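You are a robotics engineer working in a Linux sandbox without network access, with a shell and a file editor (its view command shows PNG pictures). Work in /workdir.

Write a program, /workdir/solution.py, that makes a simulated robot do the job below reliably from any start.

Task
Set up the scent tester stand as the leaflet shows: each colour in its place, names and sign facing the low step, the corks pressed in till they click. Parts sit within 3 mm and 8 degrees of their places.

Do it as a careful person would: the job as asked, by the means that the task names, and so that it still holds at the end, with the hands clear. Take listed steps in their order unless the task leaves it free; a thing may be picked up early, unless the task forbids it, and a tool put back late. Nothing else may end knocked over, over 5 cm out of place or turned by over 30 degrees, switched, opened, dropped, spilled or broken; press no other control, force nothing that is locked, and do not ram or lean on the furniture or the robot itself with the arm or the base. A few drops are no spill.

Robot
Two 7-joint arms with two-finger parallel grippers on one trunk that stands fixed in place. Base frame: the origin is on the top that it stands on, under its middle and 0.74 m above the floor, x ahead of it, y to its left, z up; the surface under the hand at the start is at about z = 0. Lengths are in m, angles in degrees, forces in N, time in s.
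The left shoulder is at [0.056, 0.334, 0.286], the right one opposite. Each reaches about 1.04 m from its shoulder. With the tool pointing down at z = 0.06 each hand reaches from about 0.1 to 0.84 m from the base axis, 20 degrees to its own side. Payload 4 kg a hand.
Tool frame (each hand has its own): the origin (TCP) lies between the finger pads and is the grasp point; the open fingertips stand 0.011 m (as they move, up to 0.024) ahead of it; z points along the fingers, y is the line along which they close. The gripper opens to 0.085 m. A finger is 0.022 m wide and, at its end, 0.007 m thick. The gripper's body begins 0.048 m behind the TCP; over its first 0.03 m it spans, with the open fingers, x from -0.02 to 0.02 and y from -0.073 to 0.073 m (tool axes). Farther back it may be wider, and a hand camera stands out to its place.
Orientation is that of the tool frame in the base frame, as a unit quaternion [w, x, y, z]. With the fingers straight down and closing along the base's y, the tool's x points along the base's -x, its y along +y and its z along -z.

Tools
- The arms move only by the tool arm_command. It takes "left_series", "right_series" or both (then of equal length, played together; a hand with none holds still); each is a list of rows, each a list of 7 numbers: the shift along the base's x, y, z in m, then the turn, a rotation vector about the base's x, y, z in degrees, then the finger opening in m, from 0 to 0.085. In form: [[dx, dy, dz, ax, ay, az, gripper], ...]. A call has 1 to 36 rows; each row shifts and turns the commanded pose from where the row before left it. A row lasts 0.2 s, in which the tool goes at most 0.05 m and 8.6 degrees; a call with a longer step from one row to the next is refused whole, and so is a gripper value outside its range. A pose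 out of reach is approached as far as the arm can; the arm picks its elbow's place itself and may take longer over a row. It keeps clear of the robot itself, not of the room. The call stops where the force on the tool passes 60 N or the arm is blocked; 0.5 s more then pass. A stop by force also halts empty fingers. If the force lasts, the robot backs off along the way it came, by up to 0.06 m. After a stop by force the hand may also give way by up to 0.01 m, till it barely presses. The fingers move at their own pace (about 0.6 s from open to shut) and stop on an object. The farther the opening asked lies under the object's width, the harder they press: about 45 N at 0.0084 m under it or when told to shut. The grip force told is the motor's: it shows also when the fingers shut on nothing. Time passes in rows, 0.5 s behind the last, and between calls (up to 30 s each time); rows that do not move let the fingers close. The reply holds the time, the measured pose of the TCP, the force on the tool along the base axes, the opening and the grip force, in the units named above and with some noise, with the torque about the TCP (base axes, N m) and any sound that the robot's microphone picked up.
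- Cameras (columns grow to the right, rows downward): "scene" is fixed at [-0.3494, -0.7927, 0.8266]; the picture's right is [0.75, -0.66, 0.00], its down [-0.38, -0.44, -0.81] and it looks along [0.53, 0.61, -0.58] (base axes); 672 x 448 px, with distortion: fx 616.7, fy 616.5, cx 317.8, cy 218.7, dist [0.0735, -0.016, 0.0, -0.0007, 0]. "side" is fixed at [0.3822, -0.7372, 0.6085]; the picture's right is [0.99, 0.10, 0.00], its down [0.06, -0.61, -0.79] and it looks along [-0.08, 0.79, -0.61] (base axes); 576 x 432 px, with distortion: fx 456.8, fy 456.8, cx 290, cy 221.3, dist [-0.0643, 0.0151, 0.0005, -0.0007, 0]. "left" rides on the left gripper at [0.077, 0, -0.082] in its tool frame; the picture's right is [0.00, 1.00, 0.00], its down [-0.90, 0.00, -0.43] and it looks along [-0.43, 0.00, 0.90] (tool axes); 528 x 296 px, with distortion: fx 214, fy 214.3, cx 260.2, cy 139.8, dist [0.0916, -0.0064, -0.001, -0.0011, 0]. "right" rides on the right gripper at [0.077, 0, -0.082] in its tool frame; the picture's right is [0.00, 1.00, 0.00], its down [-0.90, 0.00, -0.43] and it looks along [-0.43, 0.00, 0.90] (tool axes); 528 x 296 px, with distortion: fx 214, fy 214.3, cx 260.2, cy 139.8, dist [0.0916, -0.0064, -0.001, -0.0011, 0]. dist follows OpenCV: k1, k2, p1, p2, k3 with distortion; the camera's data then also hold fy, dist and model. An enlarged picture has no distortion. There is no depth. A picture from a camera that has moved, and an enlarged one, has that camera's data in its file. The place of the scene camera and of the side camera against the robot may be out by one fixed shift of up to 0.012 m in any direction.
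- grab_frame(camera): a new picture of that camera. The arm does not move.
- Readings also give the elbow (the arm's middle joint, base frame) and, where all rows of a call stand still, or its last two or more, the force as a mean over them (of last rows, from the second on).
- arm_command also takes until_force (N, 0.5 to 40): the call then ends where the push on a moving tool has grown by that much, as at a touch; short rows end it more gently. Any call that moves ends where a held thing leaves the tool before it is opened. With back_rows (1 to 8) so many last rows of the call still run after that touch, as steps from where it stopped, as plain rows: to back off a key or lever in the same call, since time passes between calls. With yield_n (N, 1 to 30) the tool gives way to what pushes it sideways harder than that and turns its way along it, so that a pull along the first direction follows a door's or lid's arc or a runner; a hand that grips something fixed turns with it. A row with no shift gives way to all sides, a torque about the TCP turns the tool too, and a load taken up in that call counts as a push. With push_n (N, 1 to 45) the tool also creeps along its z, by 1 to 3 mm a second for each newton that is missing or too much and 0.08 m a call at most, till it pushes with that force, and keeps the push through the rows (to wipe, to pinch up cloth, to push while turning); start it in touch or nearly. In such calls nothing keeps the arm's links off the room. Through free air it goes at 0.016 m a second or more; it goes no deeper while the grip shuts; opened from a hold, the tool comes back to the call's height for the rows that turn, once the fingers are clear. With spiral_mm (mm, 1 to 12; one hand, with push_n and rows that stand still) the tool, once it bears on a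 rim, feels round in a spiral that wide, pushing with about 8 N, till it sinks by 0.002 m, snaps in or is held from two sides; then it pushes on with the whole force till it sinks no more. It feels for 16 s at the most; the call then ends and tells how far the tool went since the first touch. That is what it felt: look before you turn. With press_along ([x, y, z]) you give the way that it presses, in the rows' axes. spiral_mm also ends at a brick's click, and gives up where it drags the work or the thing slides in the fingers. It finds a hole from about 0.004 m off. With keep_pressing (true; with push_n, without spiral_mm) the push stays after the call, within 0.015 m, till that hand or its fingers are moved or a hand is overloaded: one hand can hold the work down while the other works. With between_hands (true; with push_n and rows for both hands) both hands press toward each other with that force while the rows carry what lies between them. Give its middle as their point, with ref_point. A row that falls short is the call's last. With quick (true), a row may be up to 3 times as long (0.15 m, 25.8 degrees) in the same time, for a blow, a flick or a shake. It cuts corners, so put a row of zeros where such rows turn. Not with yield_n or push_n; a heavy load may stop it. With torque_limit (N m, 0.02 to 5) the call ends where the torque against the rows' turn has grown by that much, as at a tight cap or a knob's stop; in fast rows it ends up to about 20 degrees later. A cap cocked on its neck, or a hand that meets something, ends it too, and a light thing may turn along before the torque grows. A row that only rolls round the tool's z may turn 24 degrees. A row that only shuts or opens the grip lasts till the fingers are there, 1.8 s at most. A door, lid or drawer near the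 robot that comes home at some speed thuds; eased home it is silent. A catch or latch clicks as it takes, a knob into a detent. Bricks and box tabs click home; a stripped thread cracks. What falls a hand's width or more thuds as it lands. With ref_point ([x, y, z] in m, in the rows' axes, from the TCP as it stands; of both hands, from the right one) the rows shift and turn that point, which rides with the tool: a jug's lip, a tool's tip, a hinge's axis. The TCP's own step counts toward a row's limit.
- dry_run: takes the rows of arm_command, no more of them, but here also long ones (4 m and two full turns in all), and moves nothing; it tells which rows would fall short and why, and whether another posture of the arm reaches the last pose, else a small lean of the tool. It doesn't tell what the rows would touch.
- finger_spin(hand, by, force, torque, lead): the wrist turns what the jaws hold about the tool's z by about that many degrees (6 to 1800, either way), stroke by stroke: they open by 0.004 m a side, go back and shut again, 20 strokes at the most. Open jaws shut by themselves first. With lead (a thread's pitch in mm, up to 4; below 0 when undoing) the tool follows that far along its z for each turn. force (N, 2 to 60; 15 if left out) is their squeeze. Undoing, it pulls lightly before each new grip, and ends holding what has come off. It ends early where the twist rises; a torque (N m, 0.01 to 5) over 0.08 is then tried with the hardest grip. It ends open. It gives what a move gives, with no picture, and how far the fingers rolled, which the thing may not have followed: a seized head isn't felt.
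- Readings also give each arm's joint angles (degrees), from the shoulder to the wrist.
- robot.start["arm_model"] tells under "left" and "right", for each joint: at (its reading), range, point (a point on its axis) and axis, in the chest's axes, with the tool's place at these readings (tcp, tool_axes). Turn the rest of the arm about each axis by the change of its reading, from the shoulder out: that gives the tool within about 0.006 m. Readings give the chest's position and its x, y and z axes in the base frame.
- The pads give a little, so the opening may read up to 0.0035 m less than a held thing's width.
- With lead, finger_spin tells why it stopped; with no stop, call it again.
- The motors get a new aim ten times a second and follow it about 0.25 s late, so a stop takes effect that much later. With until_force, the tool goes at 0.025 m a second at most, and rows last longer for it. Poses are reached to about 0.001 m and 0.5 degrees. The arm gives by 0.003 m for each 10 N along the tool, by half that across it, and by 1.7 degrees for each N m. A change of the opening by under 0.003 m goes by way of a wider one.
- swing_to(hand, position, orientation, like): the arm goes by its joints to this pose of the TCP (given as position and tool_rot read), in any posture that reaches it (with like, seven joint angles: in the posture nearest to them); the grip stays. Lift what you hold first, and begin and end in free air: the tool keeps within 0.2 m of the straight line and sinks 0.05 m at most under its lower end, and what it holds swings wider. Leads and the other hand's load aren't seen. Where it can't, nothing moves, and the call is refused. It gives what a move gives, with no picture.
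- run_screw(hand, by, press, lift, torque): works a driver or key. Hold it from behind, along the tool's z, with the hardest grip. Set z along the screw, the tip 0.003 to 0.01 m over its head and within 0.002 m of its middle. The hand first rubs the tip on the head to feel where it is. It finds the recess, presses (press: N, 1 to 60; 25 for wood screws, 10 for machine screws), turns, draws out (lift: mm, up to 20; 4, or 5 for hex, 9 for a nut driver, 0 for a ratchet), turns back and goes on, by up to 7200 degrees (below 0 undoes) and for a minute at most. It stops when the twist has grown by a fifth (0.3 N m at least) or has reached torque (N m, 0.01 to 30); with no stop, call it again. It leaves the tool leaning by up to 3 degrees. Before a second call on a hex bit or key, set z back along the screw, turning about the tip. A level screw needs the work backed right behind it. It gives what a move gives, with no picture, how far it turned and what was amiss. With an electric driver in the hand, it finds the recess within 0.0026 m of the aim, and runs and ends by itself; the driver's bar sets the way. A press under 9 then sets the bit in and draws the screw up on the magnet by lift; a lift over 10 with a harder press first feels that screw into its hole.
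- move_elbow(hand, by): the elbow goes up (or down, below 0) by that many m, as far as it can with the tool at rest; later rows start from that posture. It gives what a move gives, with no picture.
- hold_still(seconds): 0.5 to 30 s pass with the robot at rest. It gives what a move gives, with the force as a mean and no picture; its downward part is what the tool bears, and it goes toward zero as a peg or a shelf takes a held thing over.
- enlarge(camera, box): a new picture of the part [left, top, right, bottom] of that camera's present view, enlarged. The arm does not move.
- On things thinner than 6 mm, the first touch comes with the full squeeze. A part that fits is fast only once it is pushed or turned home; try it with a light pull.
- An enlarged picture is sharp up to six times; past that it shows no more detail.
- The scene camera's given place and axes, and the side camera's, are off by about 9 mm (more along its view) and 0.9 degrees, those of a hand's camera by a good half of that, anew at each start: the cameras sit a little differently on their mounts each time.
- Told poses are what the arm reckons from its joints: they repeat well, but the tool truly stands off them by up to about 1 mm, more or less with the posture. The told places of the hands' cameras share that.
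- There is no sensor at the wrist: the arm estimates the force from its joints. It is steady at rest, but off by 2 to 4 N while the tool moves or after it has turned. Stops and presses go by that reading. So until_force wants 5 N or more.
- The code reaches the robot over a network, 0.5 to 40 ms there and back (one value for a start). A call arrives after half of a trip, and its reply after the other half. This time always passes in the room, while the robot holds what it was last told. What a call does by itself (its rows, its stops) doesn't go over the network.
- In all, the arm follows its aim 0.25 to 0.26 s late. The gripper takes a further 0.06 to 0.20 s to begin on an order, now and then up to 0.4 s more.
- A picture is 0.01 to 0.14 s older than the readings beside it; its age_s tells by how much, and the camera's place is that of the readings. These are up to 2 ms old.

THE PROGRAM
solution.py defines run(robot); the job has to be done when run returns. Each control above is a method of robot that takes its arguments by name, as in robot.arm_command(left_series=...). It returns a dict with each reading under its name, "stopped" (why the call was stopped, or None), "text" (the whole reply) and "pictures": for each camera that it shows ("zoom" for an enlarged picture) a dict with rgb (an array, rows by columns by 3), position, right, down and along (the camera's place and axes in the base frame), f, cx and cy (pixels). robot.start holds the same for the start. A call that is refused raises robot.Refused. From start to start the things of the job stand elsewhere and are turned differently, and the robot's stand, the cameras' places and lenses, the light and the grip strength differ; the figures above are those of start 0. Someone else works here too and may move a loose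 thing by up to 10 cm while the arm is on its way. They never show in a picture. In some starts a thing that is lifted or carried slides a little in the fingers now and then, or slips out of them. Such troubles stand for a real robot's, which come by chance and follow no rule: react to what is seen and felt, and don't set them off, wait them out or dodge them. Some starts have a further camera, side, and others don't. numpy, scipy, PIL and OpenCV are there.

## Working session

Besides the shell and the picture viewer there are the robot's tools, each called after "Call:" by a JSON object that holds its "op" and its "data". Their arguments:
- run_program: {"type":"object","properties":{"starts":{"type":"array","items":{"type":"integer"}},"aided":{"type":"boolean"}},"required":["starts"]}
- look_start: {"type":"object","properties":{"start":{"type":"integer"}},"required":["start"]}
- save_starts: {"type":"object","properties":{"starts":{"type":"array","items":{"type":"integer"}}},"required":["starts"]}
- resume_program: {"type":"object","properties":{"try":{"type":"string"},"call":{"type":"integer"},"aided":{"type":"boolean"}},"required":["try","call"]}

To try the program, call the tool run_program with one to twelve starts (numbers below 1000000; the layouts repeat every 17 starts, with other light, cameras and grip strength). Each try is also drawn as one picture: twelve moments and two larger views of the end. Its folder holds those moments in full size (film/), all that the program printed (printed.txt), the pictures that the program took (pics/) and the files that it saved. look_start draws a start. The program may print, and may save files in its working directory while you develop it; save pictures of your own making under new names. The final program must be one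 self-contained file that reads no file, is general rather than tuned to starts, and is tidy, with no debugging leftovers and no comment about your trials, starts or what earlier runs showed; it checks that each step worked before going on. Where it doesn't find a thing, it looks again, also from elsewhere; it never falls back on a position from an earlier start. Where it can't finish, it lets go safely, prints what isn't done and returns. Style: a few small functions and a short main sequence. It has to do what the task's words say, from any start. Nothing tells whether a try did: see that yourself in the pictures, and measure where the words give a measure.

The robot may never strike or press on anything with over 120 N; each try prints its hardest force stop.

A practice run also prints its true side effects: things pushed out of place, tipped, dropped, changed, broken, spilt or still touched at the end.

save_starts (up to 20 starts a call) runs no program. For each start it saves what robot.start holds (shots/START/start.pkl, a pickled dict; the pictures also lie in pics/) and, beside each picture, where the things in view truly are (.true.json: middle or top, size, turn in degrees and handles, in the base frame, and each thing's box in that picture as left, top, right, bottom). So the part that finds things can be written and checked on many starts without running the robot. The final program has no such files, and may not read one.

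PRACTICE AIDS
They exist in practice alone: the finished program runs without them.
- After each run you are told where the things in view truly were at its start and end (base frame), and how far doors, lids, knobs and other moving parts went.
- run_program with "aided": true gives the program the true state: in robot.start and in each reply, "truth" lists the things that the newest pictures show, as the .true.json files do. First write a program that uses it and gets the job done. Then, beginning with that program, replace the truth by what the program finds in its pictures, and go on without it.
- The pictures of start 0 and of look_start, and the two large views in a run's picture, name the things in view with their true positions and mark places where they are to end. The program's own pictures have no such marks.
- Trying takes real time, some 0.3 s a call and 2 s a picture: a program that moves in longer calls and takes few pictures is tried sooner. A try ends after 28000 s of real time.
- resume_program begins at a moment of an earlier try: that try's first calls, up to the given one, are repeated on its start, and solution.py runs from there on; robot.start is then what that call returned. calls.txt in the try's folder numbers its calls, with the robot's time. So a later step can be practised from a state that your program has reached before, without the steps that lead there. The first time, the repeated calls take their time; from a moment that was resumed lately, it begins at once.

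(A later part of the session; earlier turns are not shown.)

```bash
cd /workdir; wc -l src/*.py dev/*.py; cat src/a_head.py src/b_vision.py
```

```text
  167 src/a_head.py
  212 src/b_vision.py
  197 src/c_arm.py
  118 src/d_bench.py
  210 src/e_job.py
   54 dev/explore1.py
   24 dev/explore2.py
   37 dev/h.py
   15 dev/io_.py
   43 dev/kin.py
   51 dev/tail.py
   57 dev/v0.py
 1185 total
"""Sets up the scent tester stand as its leaflet shows. Lengths are in m, angles in degrees.

A pose is a 4 x 4 matrix. A part's own frame lies in the middle of its underside, with z up;
the writing on a plate, and the block's low step, face its -y.
"""
import itertools
import re
from collections import namedtuple

import cv2
import numpy as np
from scipy import fft, ndimage
from scipy.optimize import least_squares, linear_sum_assignment
from scipy.spatial.transform import Rotation

# ---------------------------------------------------------------- geometry


def shift(x=0.0, y=0.0, z=0.0):
    pose = np.eye(4)
    pose[:3, 3] = x, y, z
    return pose


def turn(x=0.0, y=0.0, z=0.0):
    pose = np.eye(4)
    pose[:3, :3] = cv2.Rodrigues(np.radians([x, y, z], dtype=float))[0]
    return pose


def flat(x, y, yaw):
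    return shift(x, y) @ turn(z=yaw)


def nudge(step):
    """A small change of pose: three shifts in mm, then a rotation vector."""
    return shift(*np.asarray(step[:3]) / 1000) @ turn(*step[3:])


def apply(pose, points):
    return np.asarray(points) @ pose[:3, :3].T + pose[:3, 3]


def wrap(angle):
    return (angle + 180) % 360 - 180


def heading(vector):
    return np.degrees(np.arctan2(vector[1], vector[0]))


def gap(a, b):
    """The level distance between two poses."""
    return np.linalg.norm(a[:2, 3] - b[:2, 3])


def corners(xs, ys, zs):
    return np.array(list(itertools.product(xs, ys, zs)), float)


inverse = np.linalg.inv

# ---------------------------------------------------------------- edge models
# A model has a row for each edge point: its place, the edge's direction, and 1 where the
# surface on the edge's right is known to be the brighter one.


def ring(radius, z, x=0.0, y=0.0, count=32, hollow=0):
    a = (np.arange(count) + 0.5) * 2 * np.pi / count
    c, s, zero = np.cos(a), np.sin(a), 0 * a
    return np.column_stack([x + radius * c, y + radius * s, z + zero, -s, c, zero, hollow + zero])


def line(a, b, spacing=0.005, hollow=0):
    a, b = np.array(a, float), np.array(b, float)
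    length = np.linalg.norm(b - a)
    t = np.linspace(0, 1, max(3, round(length / spacing) + 1))[1:-1, None]
    return np.hstack([a + t * (b - a), 0 * t + (b - a) / length, 0 * t + hollow])


def rectangle(width, depth, z, x=0.0, y=0.0, spacing=0.005, hollow=0):
    ends = [(x + i * width / 2, y + j * depth / 2, z) for i, j in ((1, -1), (1, 1), (-1, 1), (-1, -1))]
    return np.vstack([line(ends[k - 1], ends[k], spacing, hollow) for k in range(4)])


def placed(pose, model):
    return np.hstack([apply(pose, model[:, :3]), model[:, 3:6] @ pose[:3, :3].T, model[:, 6:]])


# ---------------------------------------------------------------- the kit

Shape = namedtuple('Shape', 'length width height round')
Solid = namedtuple('Solid', 'pose shape')
Part = namedtuple('Part', 'kind colour pose')
SHAPES = {'plaque': Shape(0.044, 0.005, 0.034, False), 'sign': Shape(0.150, 0.005, 0.090, False),
          'jar': Shape(0.038, 0.038, 0.038, True), 'cork': Shape(0.032, 0.032, 0.019, True),
          'shaker': Shape(0.044, 0.044, 0.048, True)}
# Radius and height of a round part's edges: the wall's upper end, its lower end, those on the top.
RINGS = {'jar': [(0.019, 0.0378), (0.0188, 0.0012), (0.0133, 0.038)],
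         'cork': [(0.0159, 0.0188), (0.0158, 0.0074)],
         'shaker': [(0.022, 0.0442), (0.022, 0.0006), (0.019, 0.048)]}
GRIP_DEPTH = {'plaque': 0.012, 'sign': 0.026, 'jar': 0.02, 'cork': 0.0095, 'shaker': 0.022}
HUES = {'red': 4, 'cork': 37, 'yellow': 57, 'green': 120, 'blue': 223, 'purple': 280}
HIGH, LOW, HOLE, PLUG = 0.046, 0.022, 0.010, 0.007
# The leaflet's plan, in the block's frame: x, the jar's y, the plaque's y and the step's height.
PLAN = {'red': (-0.093, 0.043, 0.003, HIGH), 'blue': (-0.031, 0.043, 0.003, HIGH),
        'green': (0.031, 0.043, 0.003, HIGH), 'yellow': (0.093, 0.043, 0.003, HIGH),
        'black': (-0.078, -0.041, -0.081, LOW), 'purple': (0.078, -0.041, -0.081, LOW)}
SIGN_Y, SHAKER_Y = 0.081, -0.047
SEATS = {('sign', None): shift(0, SIGN_Y, HIGH - HOLE), ('shaker', None): shift(0, SHAKER_Y, LOW - HOLE)}
for _colour, (_x, _jar_y, _plaque_y, _z) in PLAN.items():
    SEATS['plaque', _colour] = shift(_x, _plaque_y, _z - HOLE)
    SEATS['jar', _colour] = shift(_x, _jar_y, _z - HOLE)
    SEATS['cork', _colour] = shift(_x, _jar_y, _z - HOLE + SHAPES['jar'].height - PLUG)
RACK_SLOTS = [shift(x, y, 0.006) for y in (-0.055, 0.0) for x in (0.06, 0.0, -0.06)]
RACK_SIGN = shift(0, 0.055, 0.006)

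BLOCK_SOLIDS = [Solid(shift(), Shape(0.256, 0.188, LOW, False)), Solid(shift(y=0.042), Shape(0.256, 0.104, HIGH, False))]
RACK_SOLIDS = [Solid(shift(), Shape(0.188, 0.143, 0.018, False))]
LEAFLET_SOLIDS = [Solid(turn(x=-30) @ shift(y=0.085), Shape(0.42, 0.17, 0.3, False))]
# What stands round the leaflet: the next kit's leaflet, the wall behind and the wall on the left.
ROOM_SOLIDS = [Solid(shift(0.76) @ LEAFLET_SOLIDS[0].pose, LEAFLET_SOLIDS[0].shape),
               Solid(shift(y=0.285), Shape(2, 0.2, 1, False)), Solid(shift(-0.69), Shape(0.2, 2, 1, False))]

BLOCK_EDGES = np.vstack(
    [ring(0.0196, z, x, y, 24, 1) for x, y, _, z in PLAN.values()]
    + [rectangle(0.0452, 0.0059, z, x, y, hollow=1) for x, _, y, z in PLAN.values()]
    + [ring(0.0226, LOW, 0, SHAKER_Y, 24, 1), rectangle(0.1512, 0.0059, HIGH, 0, SIGN_Y, 0.008, 1),
       rectangle(0.256, 0.104, HIGH, 0, 0.042, 0.01), line((-0.128, -0.094, LOW), (0.128, -0.094, LOW), 0.01)]
    + [line((x, -0.094, LOW), (x, -0.01, LOW), 0.01) for x in (-0.128, 0.128)])
RACK_EDGES = np.vstack(
    [rectangle(0.188, 0.143, 0.018, spacing=0.01), placed(RACK_SIGN, rectangle(0.15, 0.005, 0.09, spacing=0.01))]
    + [placed(slot, rectangle(0.044, 0.005, 0.034, spacing=0.008)) for slot in RACK_SLOTS])
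LEAFLET_LINES = placed(shift(z=0.002) @ turn(x=-30), np.vstack([line((a, 0, z), (b, 0, z), 0.01) for a, b, z in (
    (-0.21, 0.21, 0), (0.057, 0.196, 0.0125), (0.057, 0.196, 0.114), (-0.2, 0.2, 0.138))]))
LEAFLET_EDGES = np.vstack([LEAFLET_LINES] + [line((x, 0, 0.002), (x, 0.15, 0.262), 0.01) for x in (-0.21, 0.21)])


def outline(kind, eye):
    """A part's edges that show from the eye, all in the part's frame."""
    length, width, height, is_round = SHAPES[kind]
    if not is_round:
        ends = corners((-length / 2, length / 2), (-width / 2, width / 2), (0, height))
        facing = (eye - ends) * (ends - (0, 0, height / 2)) > 0
        return np.vstack([line(ends[i], ends[i + bit], 0.0015 if bit != 2 else 0.0006)
                          for axis, bit in enumerate((4, 2, 1)) for i in range(8)
                          if not i & bit and np.delete(facing[i], axis).any()])
    (radius, top), (_, bottom) = RINGS[kind][:2]
    upper, lower, *on_top = (ring(r, z, count=48) for r, z in RINGS[kind])
    near = (eye[:2] - upper[:, :2]) @ eye[:2] < eye[:2] @ eye[:2] - radius ** 2
    edges = [upper[near | (eye[2] > top)], lower[near | (eye[2] < bottom)]] + on_top * int(eye[2] > top)
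    if np.hypot(*eye[:2]) > radius:
        for side in (1, -1):
            touch = turn(z=heading(eye) + side * np.degrees(np.arccos(radius / np.hypot(*eye[:2]))))
            edges.append(placed(touch, line((radius, 0, bottom), (radius, 0, top), 0.0025)))
    return np.vstack(edges)


def hull(solid):
    """Points that span a solid."""
    length, width, height, is_round = solid.shape
    plan = ring(length / 2, 0, count=12)[:, :3] if is_round else corners((-length / 2, length / 2), (-width / 2, width / 2), (0,))
    return apply(solid.pose, np.vstack([plan, plan + (0, 0, height)]))


def solid_of(part):
    return Solid(part.pose, SHAPES[part.kind])

# ---------------------------------------------------------------- pictures

CELL = 0.002
GRID = np.stack(np.meshgrid(np.arange(-0.16, 0.80, CELL), np.arange(-0.672, 0.672, CELL),
                            indexing='ij'), axis=-1)


def on_plane(z):
    return np.dstack([GRID, np.full(GRID.shape[:2], z)])


class View:
    """A picture with its camera. `mount` is how the camera truly sits against its told pose."""

    def __init__(self, picture, mount=np.zeros(6)):
        self.data, self.rgb = picture, picture['rgb'].astype(np.float32)
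        self.told = shift(*picture['position'])
        axes = np.column_stack([picture['right'], picture['down'], picture['along']])
        self.told[:3, :3] = Rotation.from_matrix(axes).as_matrix()
        self.free = np.ones(self.rgb.shape[:2], np.uint8)
        self.remount(mount)

    def remount(self, mount):
        self.pose = self.told @ nudge(mount)
        return self

    def project(self, points):
        x, y, z = np.moveaxis((points - self.pose[:3, 3]) @ self.pose[:3, :3], -1, 0)
        x, y = x / np.maximum(z, 1e-3), y / np.maximum(z, 1e-3)
        k1, k2, p1, p2, k3 = self.data.get('dist', np.zeros(5))
        r = np.minimum(x * x + y * y, 3)
        g = 1 + r * (k1 + r * (k2 + r * k3))
        u = self.data['f'] * (x * g + 2 * p1 * x * y + p2 * (r + 2 * x * x)) + self.data['cx']
        v = self.data.get('fy', self.data['f']) * (y * g + p1 * (r + 2 * y * y) + 2 * p2 * x * y)
        return np.clip(np.stack([u, v + self.data['cy']], axis=-1), -1e4, 1e4)

    def sample(self, pixels):
        return cv2.remap(self.rgb, pixels.astype(np.float32), None, cv2.INTER_CUBIC,
                         borderMode=cv2.BORDER_REPLICATE)

    def shows(self, pixels):
        return cv2.remap(self.free, pixels.astype(np.float32), None, cv2.INTER_NEAREST) > 0

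    def hide(self, solids):
        """Marks what lies behind these convex solids (each a set of points) as not seen."""
        for points in solids:
            hull = cv2.convexHull(self.project(points).round().astype(np.int32))
            cv2.fillConvexPoly(self.free, hull, 0)
        return self

    def white(self):
        """The colour of the table, which is grey."""
        pixels = self.project(on_plane(0)[80:350:4, 60:-60:4])
        seen = self.sample(pixels)[self.shows(pixels)]
        return np.median(seen, axis=0) if len(seen) > 20 else np.median(self.rgb, axis=(0, 1))


class Mosaic:
    """Views laid over each other on level planes, the nearest camera counting most."""

    def __init__(self, views):
        self.views, self.planes = views, {}

    def plane(self, z):
        """Edge directions (as doubled angles in complex form) and colours at height z."""
        if z not in self.planes:
            points, edges, colours, total = on_plane(z), 0, 0, 1e-6
            for view in self.views:
                pixels = view.project(points)
                image = view.sample(pixels)
                weight = view.shows(pixels) / np.square(points - view.pose[:3, 3]).sum(axis=2) ** 2
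                slope = cv2.Scharr(image, -1, 0, 1, scale=1 / 32) + 1j * cv2.Scharr(image, -1, 1, 0, scale=1 / 32)
                doubled = (slope * slope).sum(axis=2)
                edges = edges + weight * doubled / (np.abs(doubled) + 30)
                colours = colours + weight[..., None] * image / view.white()
                total = total + weight
            self.planes[z] = (edges / total).astype(np.complex64), (colours / total[..., None]).astype(np.float32)
        return self.planes[z]

    def colours(self, points):
        cells = ((points[:, :2] - GRID[0, 0]) / CELL).round().astype(int)
        return self.plane(round(points[0, 2], 3))[1][tuple(np.clip(cells, 0, np.array(GRID.shape[:2]) - 1).T)]

    def matches(self, model, yaws):
        """Yields, for each yaw, how well the model's level edges match at each cell."""
        heights = model[:, 2].round(3)
        spectra = {z: fft.fft2(self.plane(z)[0]) for z in np.unique(heights)}
        for yaw in yaws:
            edges, total = placed(turn(z=yaw), model), 0
            for z, spectrum in spectra.items():
                rows, kernel = edges[heights == z], np.zeros_like(spectrum)
                np.add.at(kernel, tuple((rows[:, :2] / CELL).round().astype(int).T),
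                          -(rows[:, 3] + 1j * rows[:, 4]) ** 2)
                total = total + spectrum * fft.fft2(kernel).conj()
            yield fft.ifft2(total).real / len(model)

    def search(self, model, yaws):
        """The pose on the table at which the model matches best."""
        _, cell, yaw = max((scores.max(), scores.argmax(), yaw) for yaw, scores in zip(yaws, self.matches(model, yaws)))
        return flat(*GRID.reshape(-1, 2)[cell], yaw)

    def dots(self):
        """How well the ring of twelve holes in the shaker's top matches at each cell."""
        x, y = np.mgrid[-8:9, -8:9] * CELL
        band = np.exp(-((np.hypot(x, y) - 0.014) / 0.0015) ** 2)
        band, wave = band / band.sum(), 12 * np.arctan2(y, x)
        grey = self.plane(SHAPES['shaker'].height)[1].mean(axis=2)
        fine = grey - cv2.GaussianBlur(grey, (0, 0), 2)
        power = sum(cv2.filter2D(fine, -1, band * part(wave)) ** 2 for part in (np.cos, np.sin))
        return np.sqrt(2 * power / (cv2.filter2D(fine ** 2, -1, band) + 1e-4))


def find_edges(view, edges, reach):
    """For each edge point: the strongest edge within reach (pixels), its normal and a weight."""
    pixels = view.project(edges[:, :3])
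    along = view.project(edges[:, :3] + 1e-4 * edges[:, 3:6]) - pixels
    along /= np.linalg.norm(along, axis=1, keepdims=True) + 1e-12
    normal = along[:, ::-1] * (-1, 1)
    steps = np.arange(-reach - 1.5, reach + 1.6, 0.5)
    probes = pixels[:, None] + steps[:, None] * normal[:, None]
    profile = sum(view.sample(probes + k * along[:, None]) for k in (-1, 0, 1)) / 3
    slope = (profile[:, 4:] - profile[:, :-4] + profile[:, 3:-1] - profile[:, 1:-3]) / 3
    strength = np.linalg.norm(slope, axis=2) * (edges[:, 6:] * slope.sum(axis=2) >= 0)
    before, at, after, steps = strength[:, :-2], strength[:, 1:-1], strength[:, 2:], steps[3:-3]
    peaks = at * (at >= before) * (at >= after) * (1 - 0.5 * (steps / reach) ** 2)
    k = np.arange(len(edges)), peaks.argmax(axis=1)
    offset = steps[k[1]] + 0.25 * (before - after)[k] / np.minimum((before - 2 * at + after)[k], -1e-6)
    seen = view.shows(probes[:, len(steps) // 2 + np.array([0, 6])]).all(axis=1)
    found = seen & (peaks[k] > 4)
    return pixels + (found * offset)[:, None] * normal, normal, found * np.sqrt(np.minimum(at[k] / 25, 1)), seen


def fit(scene, spread, reaches):
    """Adjusts numbers (from 0, each expected within its spread) till scene(numbers), a list of
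    (view, edges), lies on the pictured edges. Returns them and the share of edges that do."""
    spread = np.asarray(spread, float)
    x = np.zeros(len(spread))
    for reach in reaches:
        targets = [find_edges(view, edges, reach) for view, edges in scene(x * spread)]
        weight, seen = (np.concatenate([t[k] for t in targets]) for k in (2, 3))

        def misses(x):
            return np.concatenate([((view.project(edges[:, :3]) - t[0]) * t[1]).sum(axis=1)
                                   for (view, edges), t in zip(scene(x * spread), targets)])

        x = least_squares(lambda x: np.append(weight * misses(x), 0.3 * x), x,
                          loss='cauchy', f_scale=max(reach / 5, 0.3), max_nfev=8).x
    return x * spread, np.sum((weight > 0) & (np.abs(misses(x)) < 1)) / max(seen.sum(), len(seen) / 6)


def fit_pose(views, model, pose, spread, reaches):
    """Fits a pose; spread is in mm and degrees, in the model's axes, with 0 for what is known."""
    free = np.flatnonzero(spread)

    def moved(x):
        return pose @ nudge(x @ np.eye(6)[free])

    x, share = fit(lambda x: [(view, placed(moved(x), model)) for view in views], np.take(spread, free), reaches)
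    return moved(x), share


def fit_part(view, part, spread, reaches=(12, 8, 4, 2, 2), sunk=-1):
    """Fits a part's pose, turning it about its middle; its edges below the height `sunk` are hidden."""
    middle = shift(z=SHAPES[part.kind].height / 2)
    model = outline(part.kind, (inverse(part.pose) @ view.pose)[:3, 3])
    model = placed(inverse(middle), model[model[:, 2] > sunk])
    pose, share = fit_pose([view], model, part.pose @ middle, spread, reaches)
    return pose @ inverse(middle), share


def colour_distances(samples):
    """How far the samples' colour, with the table's as white, is from each named one."""
    hue, saturation, value = cv2.cvtColor(np.median(samples, axis=0)[None, None], cv2.COLOR_RGB2HSV)[0, 0]
    distances = {name: abs(wrap(hue - own)) / 60 + 4 * max(0, 0.3 - saturation) for name, own in HUES.items()}
    return {**distances, 'black': 2 * saturation + max(0, 2 * value - 1), 'white': 2 * saturation + max(0, 2 - 2 * value)}


def colour_of(samples):
    distances = colour_distances(samples)
    return min(distances, key=distances.get)


def peaks(scores, least):
    cells = np.argwhere((scores == ndimage.maximum_filter(scores, 11)) & (scores > least))
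    return sorted(((scores[i, j], *GRID[i, j]) for i, j in cells), reverse=True)


def find_standing(mosaic):
    """The jars, corks and shaker that stand on the table, the clearest first."""
    def colour(kind, x, y, radius):
        return colour_of(mosaic.colours(ring(radius, SHAPES[kind].height, x, y)))

    def tops(kind, radii, least):
        model = np.vstack([ring(radius, SHAPES[kind].height) for radius in radii])
        return peaks(next(mosaic.matches(model, [0])), least)

    found = [Part('jar', rim, shift(x, y)) for _, x, y in tops('jar', (0.019, 0.0135), 0.68)
             if (rim := colour('jar', x, y, 0.016)) in PLAN and colour('jar', x, y, 0.004) in ('white', 'cork')]
    found += [Part('cork', None, shift(x, y)) for _, x, y in tops('cork', (0.0158,), 0.7)
              if colour('cork', x, y, 0.011) == colour('cork', x, y, 0.004) == 'cork']
    found += [Part('shaker', None, shift(x, y)) for _, x, y in peaks(mosaic.dots(), 0.55)]
    return [part for k, part in enumerate(found) if all(gap(part.pose, other.pose) > 0.025 for other in found[:k])]


def find_plates(mosaic, rack):
    """The sign, and the plaques told apart by their colours, in the full rack."""
    top = line((-0.02, 0, 0.032), (0.02, 0, 0.032), 0.002)[:, :3]
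    distances = [colour_distances(mosaic.colours(apply(rack @ slot, top))) for slot in RACK_SLOTS]
    slots = linear_sum_assignment([[row[colour] for row in distances] for colour in PLAN])[1]
    return [Part('sign', None, rack @ RACK_SIGN)] + [
        Part('plaque', colour, rack @ RACK_SLOTS[slot]) for colour, slot in zip(PLAN, slots)]
```

```bash
cd /workdir; cat src/c_arm.py src/d_bench.py
```

```text
# ---------------------------------------------------------------- the arms

UPPER_ARM, FOREARM, WRIST = 0.4208, 0.3144, 0.3095
SIDES = {'left': 1, 'right': -1}
JOINT_LOW = np.array([-175, -126, -175, 2, -175, -117, -175])
JOINT_HIGH = np.array([175, 126, 175, 145, 175, 117, 175])
PARKED = np.array([0, -15, 0, 60, 0, 85, 0])
DOWN = turn(x=180)
CAMERA = shift(0.077, 0, -0.082) @ turn(y=-25.5) @ turn(z=90)
TABLE = Solid(shift(z=-0.1), Shape(3, 3, 0.1, False))
# The arms' feet and the post between them, each with some room round it.
ROBOT_SOLIDS = [Solid(shift(0.06, 0.33 * side), Shape(0.116, 0.116, 0.36, True)) for side in SIDES.values()] + [
    Solid(shift(), Shape(0.116, 0.116, 0.09, True)), Solid(shift(-0.018, 0, 0.07), Shape(0.21, 0.07, 0.05, False)),
    Solid(shift(z=0.1) @ turn(y=-15), Shape(0.064, 0.064, 0.8, True))]


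class Trouble(Exception):
    """A step did not work."""


def fingertip(opening):
    """How far the fingertips stand ahead of the TCP."""
    return np.sqrt(0.057 ** 2 - (opening / 2 - 0.006) ** 2) - 0.0328


def finger_solids(opening):
    inner, tip, solids = opening / 2, fingertip(opening), []
    for side in (1, -1):
        def level(half_x, near, far, z):
            return corners((-half_x, half_x), (side * near, side * far), (z,))
        joint = level(0.019, inner, inner + 0.031, tip - 0.047)
        solids += [np.vstack([level(0.011, inner, inner + 0.007, tip), level(0.011, inner, inner + 0.007, tip - 0.006)]),
                   np.vstack([level(0.011, inner, inner + 0.013, tip - 0.006), level(0.011, inner, inner + 0.013, tip - 0.047)]),
                   np.vstack([joint, level(0.019, 0.005, 0.062 + 0.18 * opening, -0.062 - 0.3 * opening)])]
    return solids


def skin(solids):
    """Points spread over solids, each given as two rectangles of four corners."""
    blends = [np.kron([1 - t, t], np.kron([1 - a, a], [1 - b, b]))
              for t in np.linspace(0, 1, 7) for a in (0, 0.5, 1) for b in (0, 0.5, 1)]
    return np.vstack([np.array(blends) @ solid for solid in solids])


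HAND_BODY = np.vstack(
    [skin([corners((-0.055, 0.055), (-0.02, 0.02), (-0.079, -0.117)), corners((0.055, 0.1), (-0.02, 0.02), (-0.078, -0.115)),
           corners((0.04, 0.083), (-0.047, 0.047), (-0.133, -0.175))])]
    + [ring(0.04 if z > -0.13 else 0.048 if z > -0.25 else 0.06, z, count=12)[:, :3]
       for z in np.arange(-0.085, -0.38, -0.03)])


def hand_points(opening):
    return np.vstack([skin(finger_solids(opening)), HAND_BODY])


def clearance(points, solids):
    """The least distance from the points to boxes and cylinders, up to 0.03; below 0 inside one."""
    least, middle = 0.03, points.mean(axis=0)
    span = np.linalg.norm(points - middle, axis=1).max()
    for pose, shape in solids:
        if np.linalg.norm(pose[:3, 3] - middle) > span + least + sum(shape[:3]):
            continue
        x, y, z = ((points - pose[:3, 3]) @ pose[:3, :3]).T
        sides = [np.hypot(x, y) - shape.length / 2] if shape.round else [
            np.abs(x) - shape.length / 2, np.abs(y) - shape.width / 2]
        out = np.array(sides + [np.abs(z - shape.height / 2) - shape.height / 2])
        least = min(least, (np.linalg.norm(np.maximum(out, 0), axis=0) + np.minimum(out.max(axis=0), 0)).min())
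    return least


def euler_zyz(pose, near):
    """Angles about z, y and z that give the pose's turn, the first within 90 of `near`."""
    first, second = heading(pose[:, 2]), np.degrees(np.arccos(np.clip(pose[2, 2], -1, 1)))
    if abs(wrap(first - near)) > 90:
        first, second = wrap(first + 180), -second
    return [first, second, heading((turn(y=-second) @ turn(z=-first) @ pose)[:, 0])]


def raised(pose, dz):
    return shift(z=dz) @ pose


def upright(x, y, z, yaw):
    return shift(x, y, z) @ turn(z=yaw) @ DOWN


class Arm:
    """One arm with its gripper and camera. `aim` is the pose that it was last sent to."""

    def __init__(self, robot, name):
        self.robot, self.name, self.side = robot, name, SIDES[name]
        self.shoulder = shift(0.06, 0.33 * self.side, 0.2858)
        self.ready = upright(0.35, 0.3 * self.side, 0.34, 0)
        self.signs = np.array([-self.side, 1, self.side, 1, self.side, 1, self.side])
        self.mount, self.opening, self.reading, self.heard = np.zeros(6), 0.085, robot.start, []
        self.aim = self.pose

    def call(self, control, **arguments):
        """Works a control of the robot; returns why it was stopped, or None."""
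        try:
            self.reading = getattr(self.robot, control)(**arguments)
        except self.robot.Refused as refusal:
            raise Trouble(f'{control} was refused: {refusal}') from refusal
        self.heard += re.findall(r'snap|pop', str(self.reading.get('heard')))
        return self.reading['stopped']

    def read(self, what):
        return np.array(self.reading[f'{self.name}_{what}'])

    @property
    def pose(self):
        pose = shift(*self.read('position'))
        pose[:3, :3] = Rotation.from_quat(self.read('tool_rot'), scalar_first=True).as_matrix()
        return pose

    def pose_at(self, joints):
        q = joints * self.signs
        return (self.shoulder @ turn(z=q[0]) @ turn(y=q[1]) @ turn(z=q[2]) @ shift(z=UPPER_ARM) @ turn(y=q[3])
                @ shift(z=FOREARM) @ turn(z=q[4]) @ turn(y=q[5]) @ turn(z=q[6] + 180) @ shift(z=WRIST))

    def joints_at(self, pose):
        """Elbow-up joint angles for the pose, or None if one would be at its limit."""
        wrist = apply(pose, (0, 0, -WRIST)) - self.shoulder[:3, 3]
        far = np.linalg.norm(wrist)
        if not 0.2 < far < UPPER_ARM + FOREARM - 0.008:
            return None
        bend, rise, slope = np.degrees(np.arccos([
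            (far ** 2 - UPPER_ARM ** 2 - FOREARM ** 2) / (2 * UPPER_ARM * FOREARM),
            (far ** 2 + UPPER_ARM ** 2 - FOREARM ** 2) / (2 * UPPER_ARM * far), wrist[2] / far]))
        hand = (turn(z=heading(wrist)) @ turn(y=slope - rise + bend)).T @ pose @ turn(z=180)
        joints = np.array([heading(wrist), slope - rise, 0, bend] + euler_zyz(hand, 0)) * self.signs
        return joints if np.all((joints > JOINT_LOW + 3) & (joints < JOINT_HIGH - 3)) else None

    def routes(self, start, end):
        """Yields ways from one set of joint angles to another, the lowest and shortest first."""
        def lifted(joints, dz):
            return self.joints_at(raised(self.pose_at(joints), dz))

        home = self.joints_at(self.ready)
        for lifts in sorted(itertools.product((0, 0.05, 0.11), repeat=2), key=sum):
            first, last = (lifted(q, dz) if dz else q for q, dz in zip((start, end), lifts))
            if first is not None and last is not None:
                for between in ([], [lifted((first + last) / 2, 0.06)], [np.append(home[:6], (first + last)[6] / 2)]):
                    if all(joints is not None for joints in between):
                        yield [start] + [first] * bool(lifts[0]) + between + [last] * bool(lifts[1]) + [end]

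    def swing(self, joints):
        pose = self.pose_at(joints)
        quaternion = Rotation.from_matrix(pose[:3, :3]).as_quat(scalar_first=True)
        stopped = self.call('swing_to', hand=self.name, position=pose[:3, 3].tolist(),
                            orientation=quaternion.tolist(), like=joints.tolist())
        self.aim = self.pose if stopped else pose
        if stopped:
            raise Trouble(stopped)

    def play(self, rows, **options):
        return self.call('arm_command', **{f'{self.name}_series': [[*row, self.opening] for row in rows]}, **options)

    def move(self, pose, step=0.015, **options):
        """Goes straight toward the pose; returns why it was stopped, or None."""
        way = pose[:3, 3] - self.aim[:3, 3]
        twist = Rotation.from_matrix(pose[:3, :3] @ self.aim[:3, :3].T).as_rotvec(degrees=True)
        count = int(np.clip(np.ceil(max(np.linalg.norm(way) / step, np.linalg.norm(twist) / 5)), 1, 36))
        stopped = self.play([(np.append(way, twist) / count).tolist()] * count, **options)
        short = (pose[:3, 3] - self.pose[:3, 3]) @ way / (way @ way + 1e-12) if stopped else 0
        self.aim = shift(*-short * way) @ pose
        if gap(self.aim, self.pose) > 0.003 or abs(self.aim[2, 3] - self.pose[2, 3]) > 0.003:
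            self.aim = self.pose
            return stopped or 'the arm fell short'
        return stopped

    def go(self, pose, step=0.015, **options):
        """Goes straight to the pose, through what should be free air."""
        if stopped := self.move(pose, step, **options):
            raise Trouble(stopped)

    def grip(self, opening):
        self.opening = float(opening)
        self.play([[0] * 6])

    def look(self, points=None):
        """A picture with the arm at rest: the whole one, or enlarged round the points."""
        self.call('hold_still', seconds=0.5)
        if points is None:
            picture = self.robot.grab_frame(camera=self.name)['pictures'][self.name]
        else:
            whole = View(self.robot.start['pictures'][self.name])
            whole.pose = self.pose @ CAMERA @ nudge(self.mount)
            pixels, size = whole.project(points), np.array(whole.free.shape[::-1])
            low, high = np.clip([pixels.min(axis=0) - 8, pixels.max(axis=0) + 8], 0, size)
            half = size / 2 * np.clip(((high - low) / size).max(), 1 / 4, 0.95)
            middle = np.clip((low + high) / 2, half, size - half)
            frame = np.round([*(middle - half), *(middle + half)]).astype(int).tolist()
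            picture = self.robot.enlarge(camera=self.name, box=frame)['pictures']['zoom']
        fingers = finger_solids(float(self.read('width')))
        return View(picture, self.mount).hide([apply(self.pose, solid) for solid in fingers])

# ---------------------------------------------------------------- the bench

HOVER = 0.06
Plan = namedtuple('Plan', 'cost arm grip pick')


def opening_for(kind):
    return SHAPES[kind].width + (0.011 if SHAPES[kind].round else 0.007)


def grip_on(kind, yaw, lean):
    """The tool's pose in the frame of a part that it holds by the top."""
    shape = SHAPES[kind]
    depth = GRIP_DEPTH[kind] - 0.011 * abs(np.sin(np.radians(lean)))
    return shift(z=shape.height - depth) @ turn(z=yaw) @ DOWN @ turn(y=lean) @ shift(z=-fingertip(shape.width))


def carried(base, solids):
    return [] if base is None else [Solid(base @ pose, shape) for pose, shape in solids]


def steps_along(route, step):
    """Joint angles along a route, no farther apart than the step."""
    return [joints for a, b in itertools.pairwise(route)
            for joints in np.linspace(a, b, 2 + int(np.abs((b - a) / step).max()))[1:]]


class Bench:
    """What is known of the table and all on it, and the ways of the arms over it."""

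    def __init__(self, robot):
        self.arms = [Arm(robot, name) for name in SIDES]
        self.arm = self.block = self.rack = self.leaflet = self.held = None
        self.loose, self.seated, self.barred = [], [], []

    def fixtures(self):
        return (ROBOT_SOLIDS + carried(self.block, BLOCK_SOLIDS) + carried(self.rack, RACK_SOLIDS)
                + carried(self.leaflet, LEAFLET_SOLIDS))

    def on_block(self):
        return [Part(kind, colour, self.block @ SEATS[kind, colour]) for kind, colour in self.seated]

    def solids(self, but=None):
        return ([TABLE] + self.fixtures() + carried(self.leaflet, ROOM_SOLIDS)
                + [solid_of(part) for part in self.loose + self.on_block() if part is not but])

    def body(self):
        """Points of the working hand and of what it holds, in the tool's frame."""
        if self.held is None:
            return hand_points(self.arm.opening)
        return np.vstack([hand_points(SHAPES[self.held.kind].width), hull(solid_of(self.held))])

    def use(self, arm):
        """Parks the working arm, high and out of the way, and brings this one."""
        if arm is not self.arm:
            if self.arm is not None:
                self.travel(self.arm.ready)
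                self.arm.swing(PARKED)
            self.arm = arm
            if arm is not None:
                arm.swing(arm.joints_at(arm.ready))

    def travel(self, goal):
        """Swings the working arm to the pose, by the simplest way that keeps well clear of everything."""
        arm, body = self.arm, self.body()
        solids = self.solids() + [TABLE._replace(pose=raised(TABLE.pose, 0.04))]
        start, end = arm.read('joint angles'), arm.joints_at(goal)
        if end is None:
            raise Trouble('a pose is out of reach')

        def room(steps):
            return min(clearance(apply(arm.pose_at(joints), body), solids) for joints in steps)

        best, enough = (-1, None), min(0.025, room([start, end]) - 0.002)
        for route in arm.routes(start, end):
            this = room(steps_along(route, (3, 3, 5, 3, 5, 5, 10)))
            best = (this, route) if this > best[0] + 0.001 else best
            if best[0] >= enough:
                break
        note('  travel room', round(best[0], 4), round(enough, 4), len(best[1]))
        if best[0] < min(enough, 0.003):
            raise Trouble('there is no free way')
        for joints in steps_along(best[1], (60, 60, 360, 360, 360, 360, 360)):
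            arm.swing(joints)

    def best_tool_pose(self, arm, part, grip, solids):
        """The cost and the pose of the tool that holds the part there with the most room round it."""
        hand = hand_points(opening_for(part.kind))
        best, roll = (np.inf, None), arm.read('joint angles')[6]
        for yaw in range(0, 360, 15) if SHAPES[part.kind].round else (0,):
            tool = part.pose @ turn(z=yaw) @ grip
            column = [raised(tool, dz) for dz in np.linspace(0, HOVER, 4)]
            joints = [arm.joints_at(pose) for pose in column[::3]]
            if any(q is None for q in joints) or any(
                    arm is other and np.abs(tool - pose).max() < 0.1 for other, pose in self.barred):
                continue
            room = min(clearance(apply(pose, hand), solids) for pose in column)
            cost = 1000 * max(0, 0.006 - room) + abs(joints[0][6] - roll) / 200 + max(0, abs(joints[0][6]) - 150) / 20
            if room > -0.004 and cost < best[0]:
                best = cost, tool
        return best

    def plan(self, part, seat):
        """The arm and the grip that suit both where the part is and its seat."""
        best, solids = Plan(np.inf, None, None, None), self.solids(but=part)
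        for lean in (0, 12, -12, 22, -22, 32, -32):
            for arm, yaw in itertools.product(self.arms, (0,) if SHAPES[part.kind].round else (0, 180)):
                cost, grip = abs(lean) / 3 + 2 * (arm is not self.arm), grip_on(part.kind, yaw, lean)
                if cost < best.cost:
                    pick_cost, pick = self.best_tool_pose(arm, part, grip, solids)
                    if cost + pick_cost < best.cost:
                        cost += pick_cost + self.best_tool_pose(arm, part._replace(pose=seat), grip, solids)[0]
                        best = Plan(cost, arm, grip, pick) if cost < best.cost else best
        if best.arm is None:
            raise Trouble(f'no hand can get at the {part.kind}')
        note('  plan', best.arm.name, round(best.cost, 1), 'grip', six(inverse(DOWN) @ best.grip), 'yaw', round(heading(best.pick[:, 0])))
        return best
```

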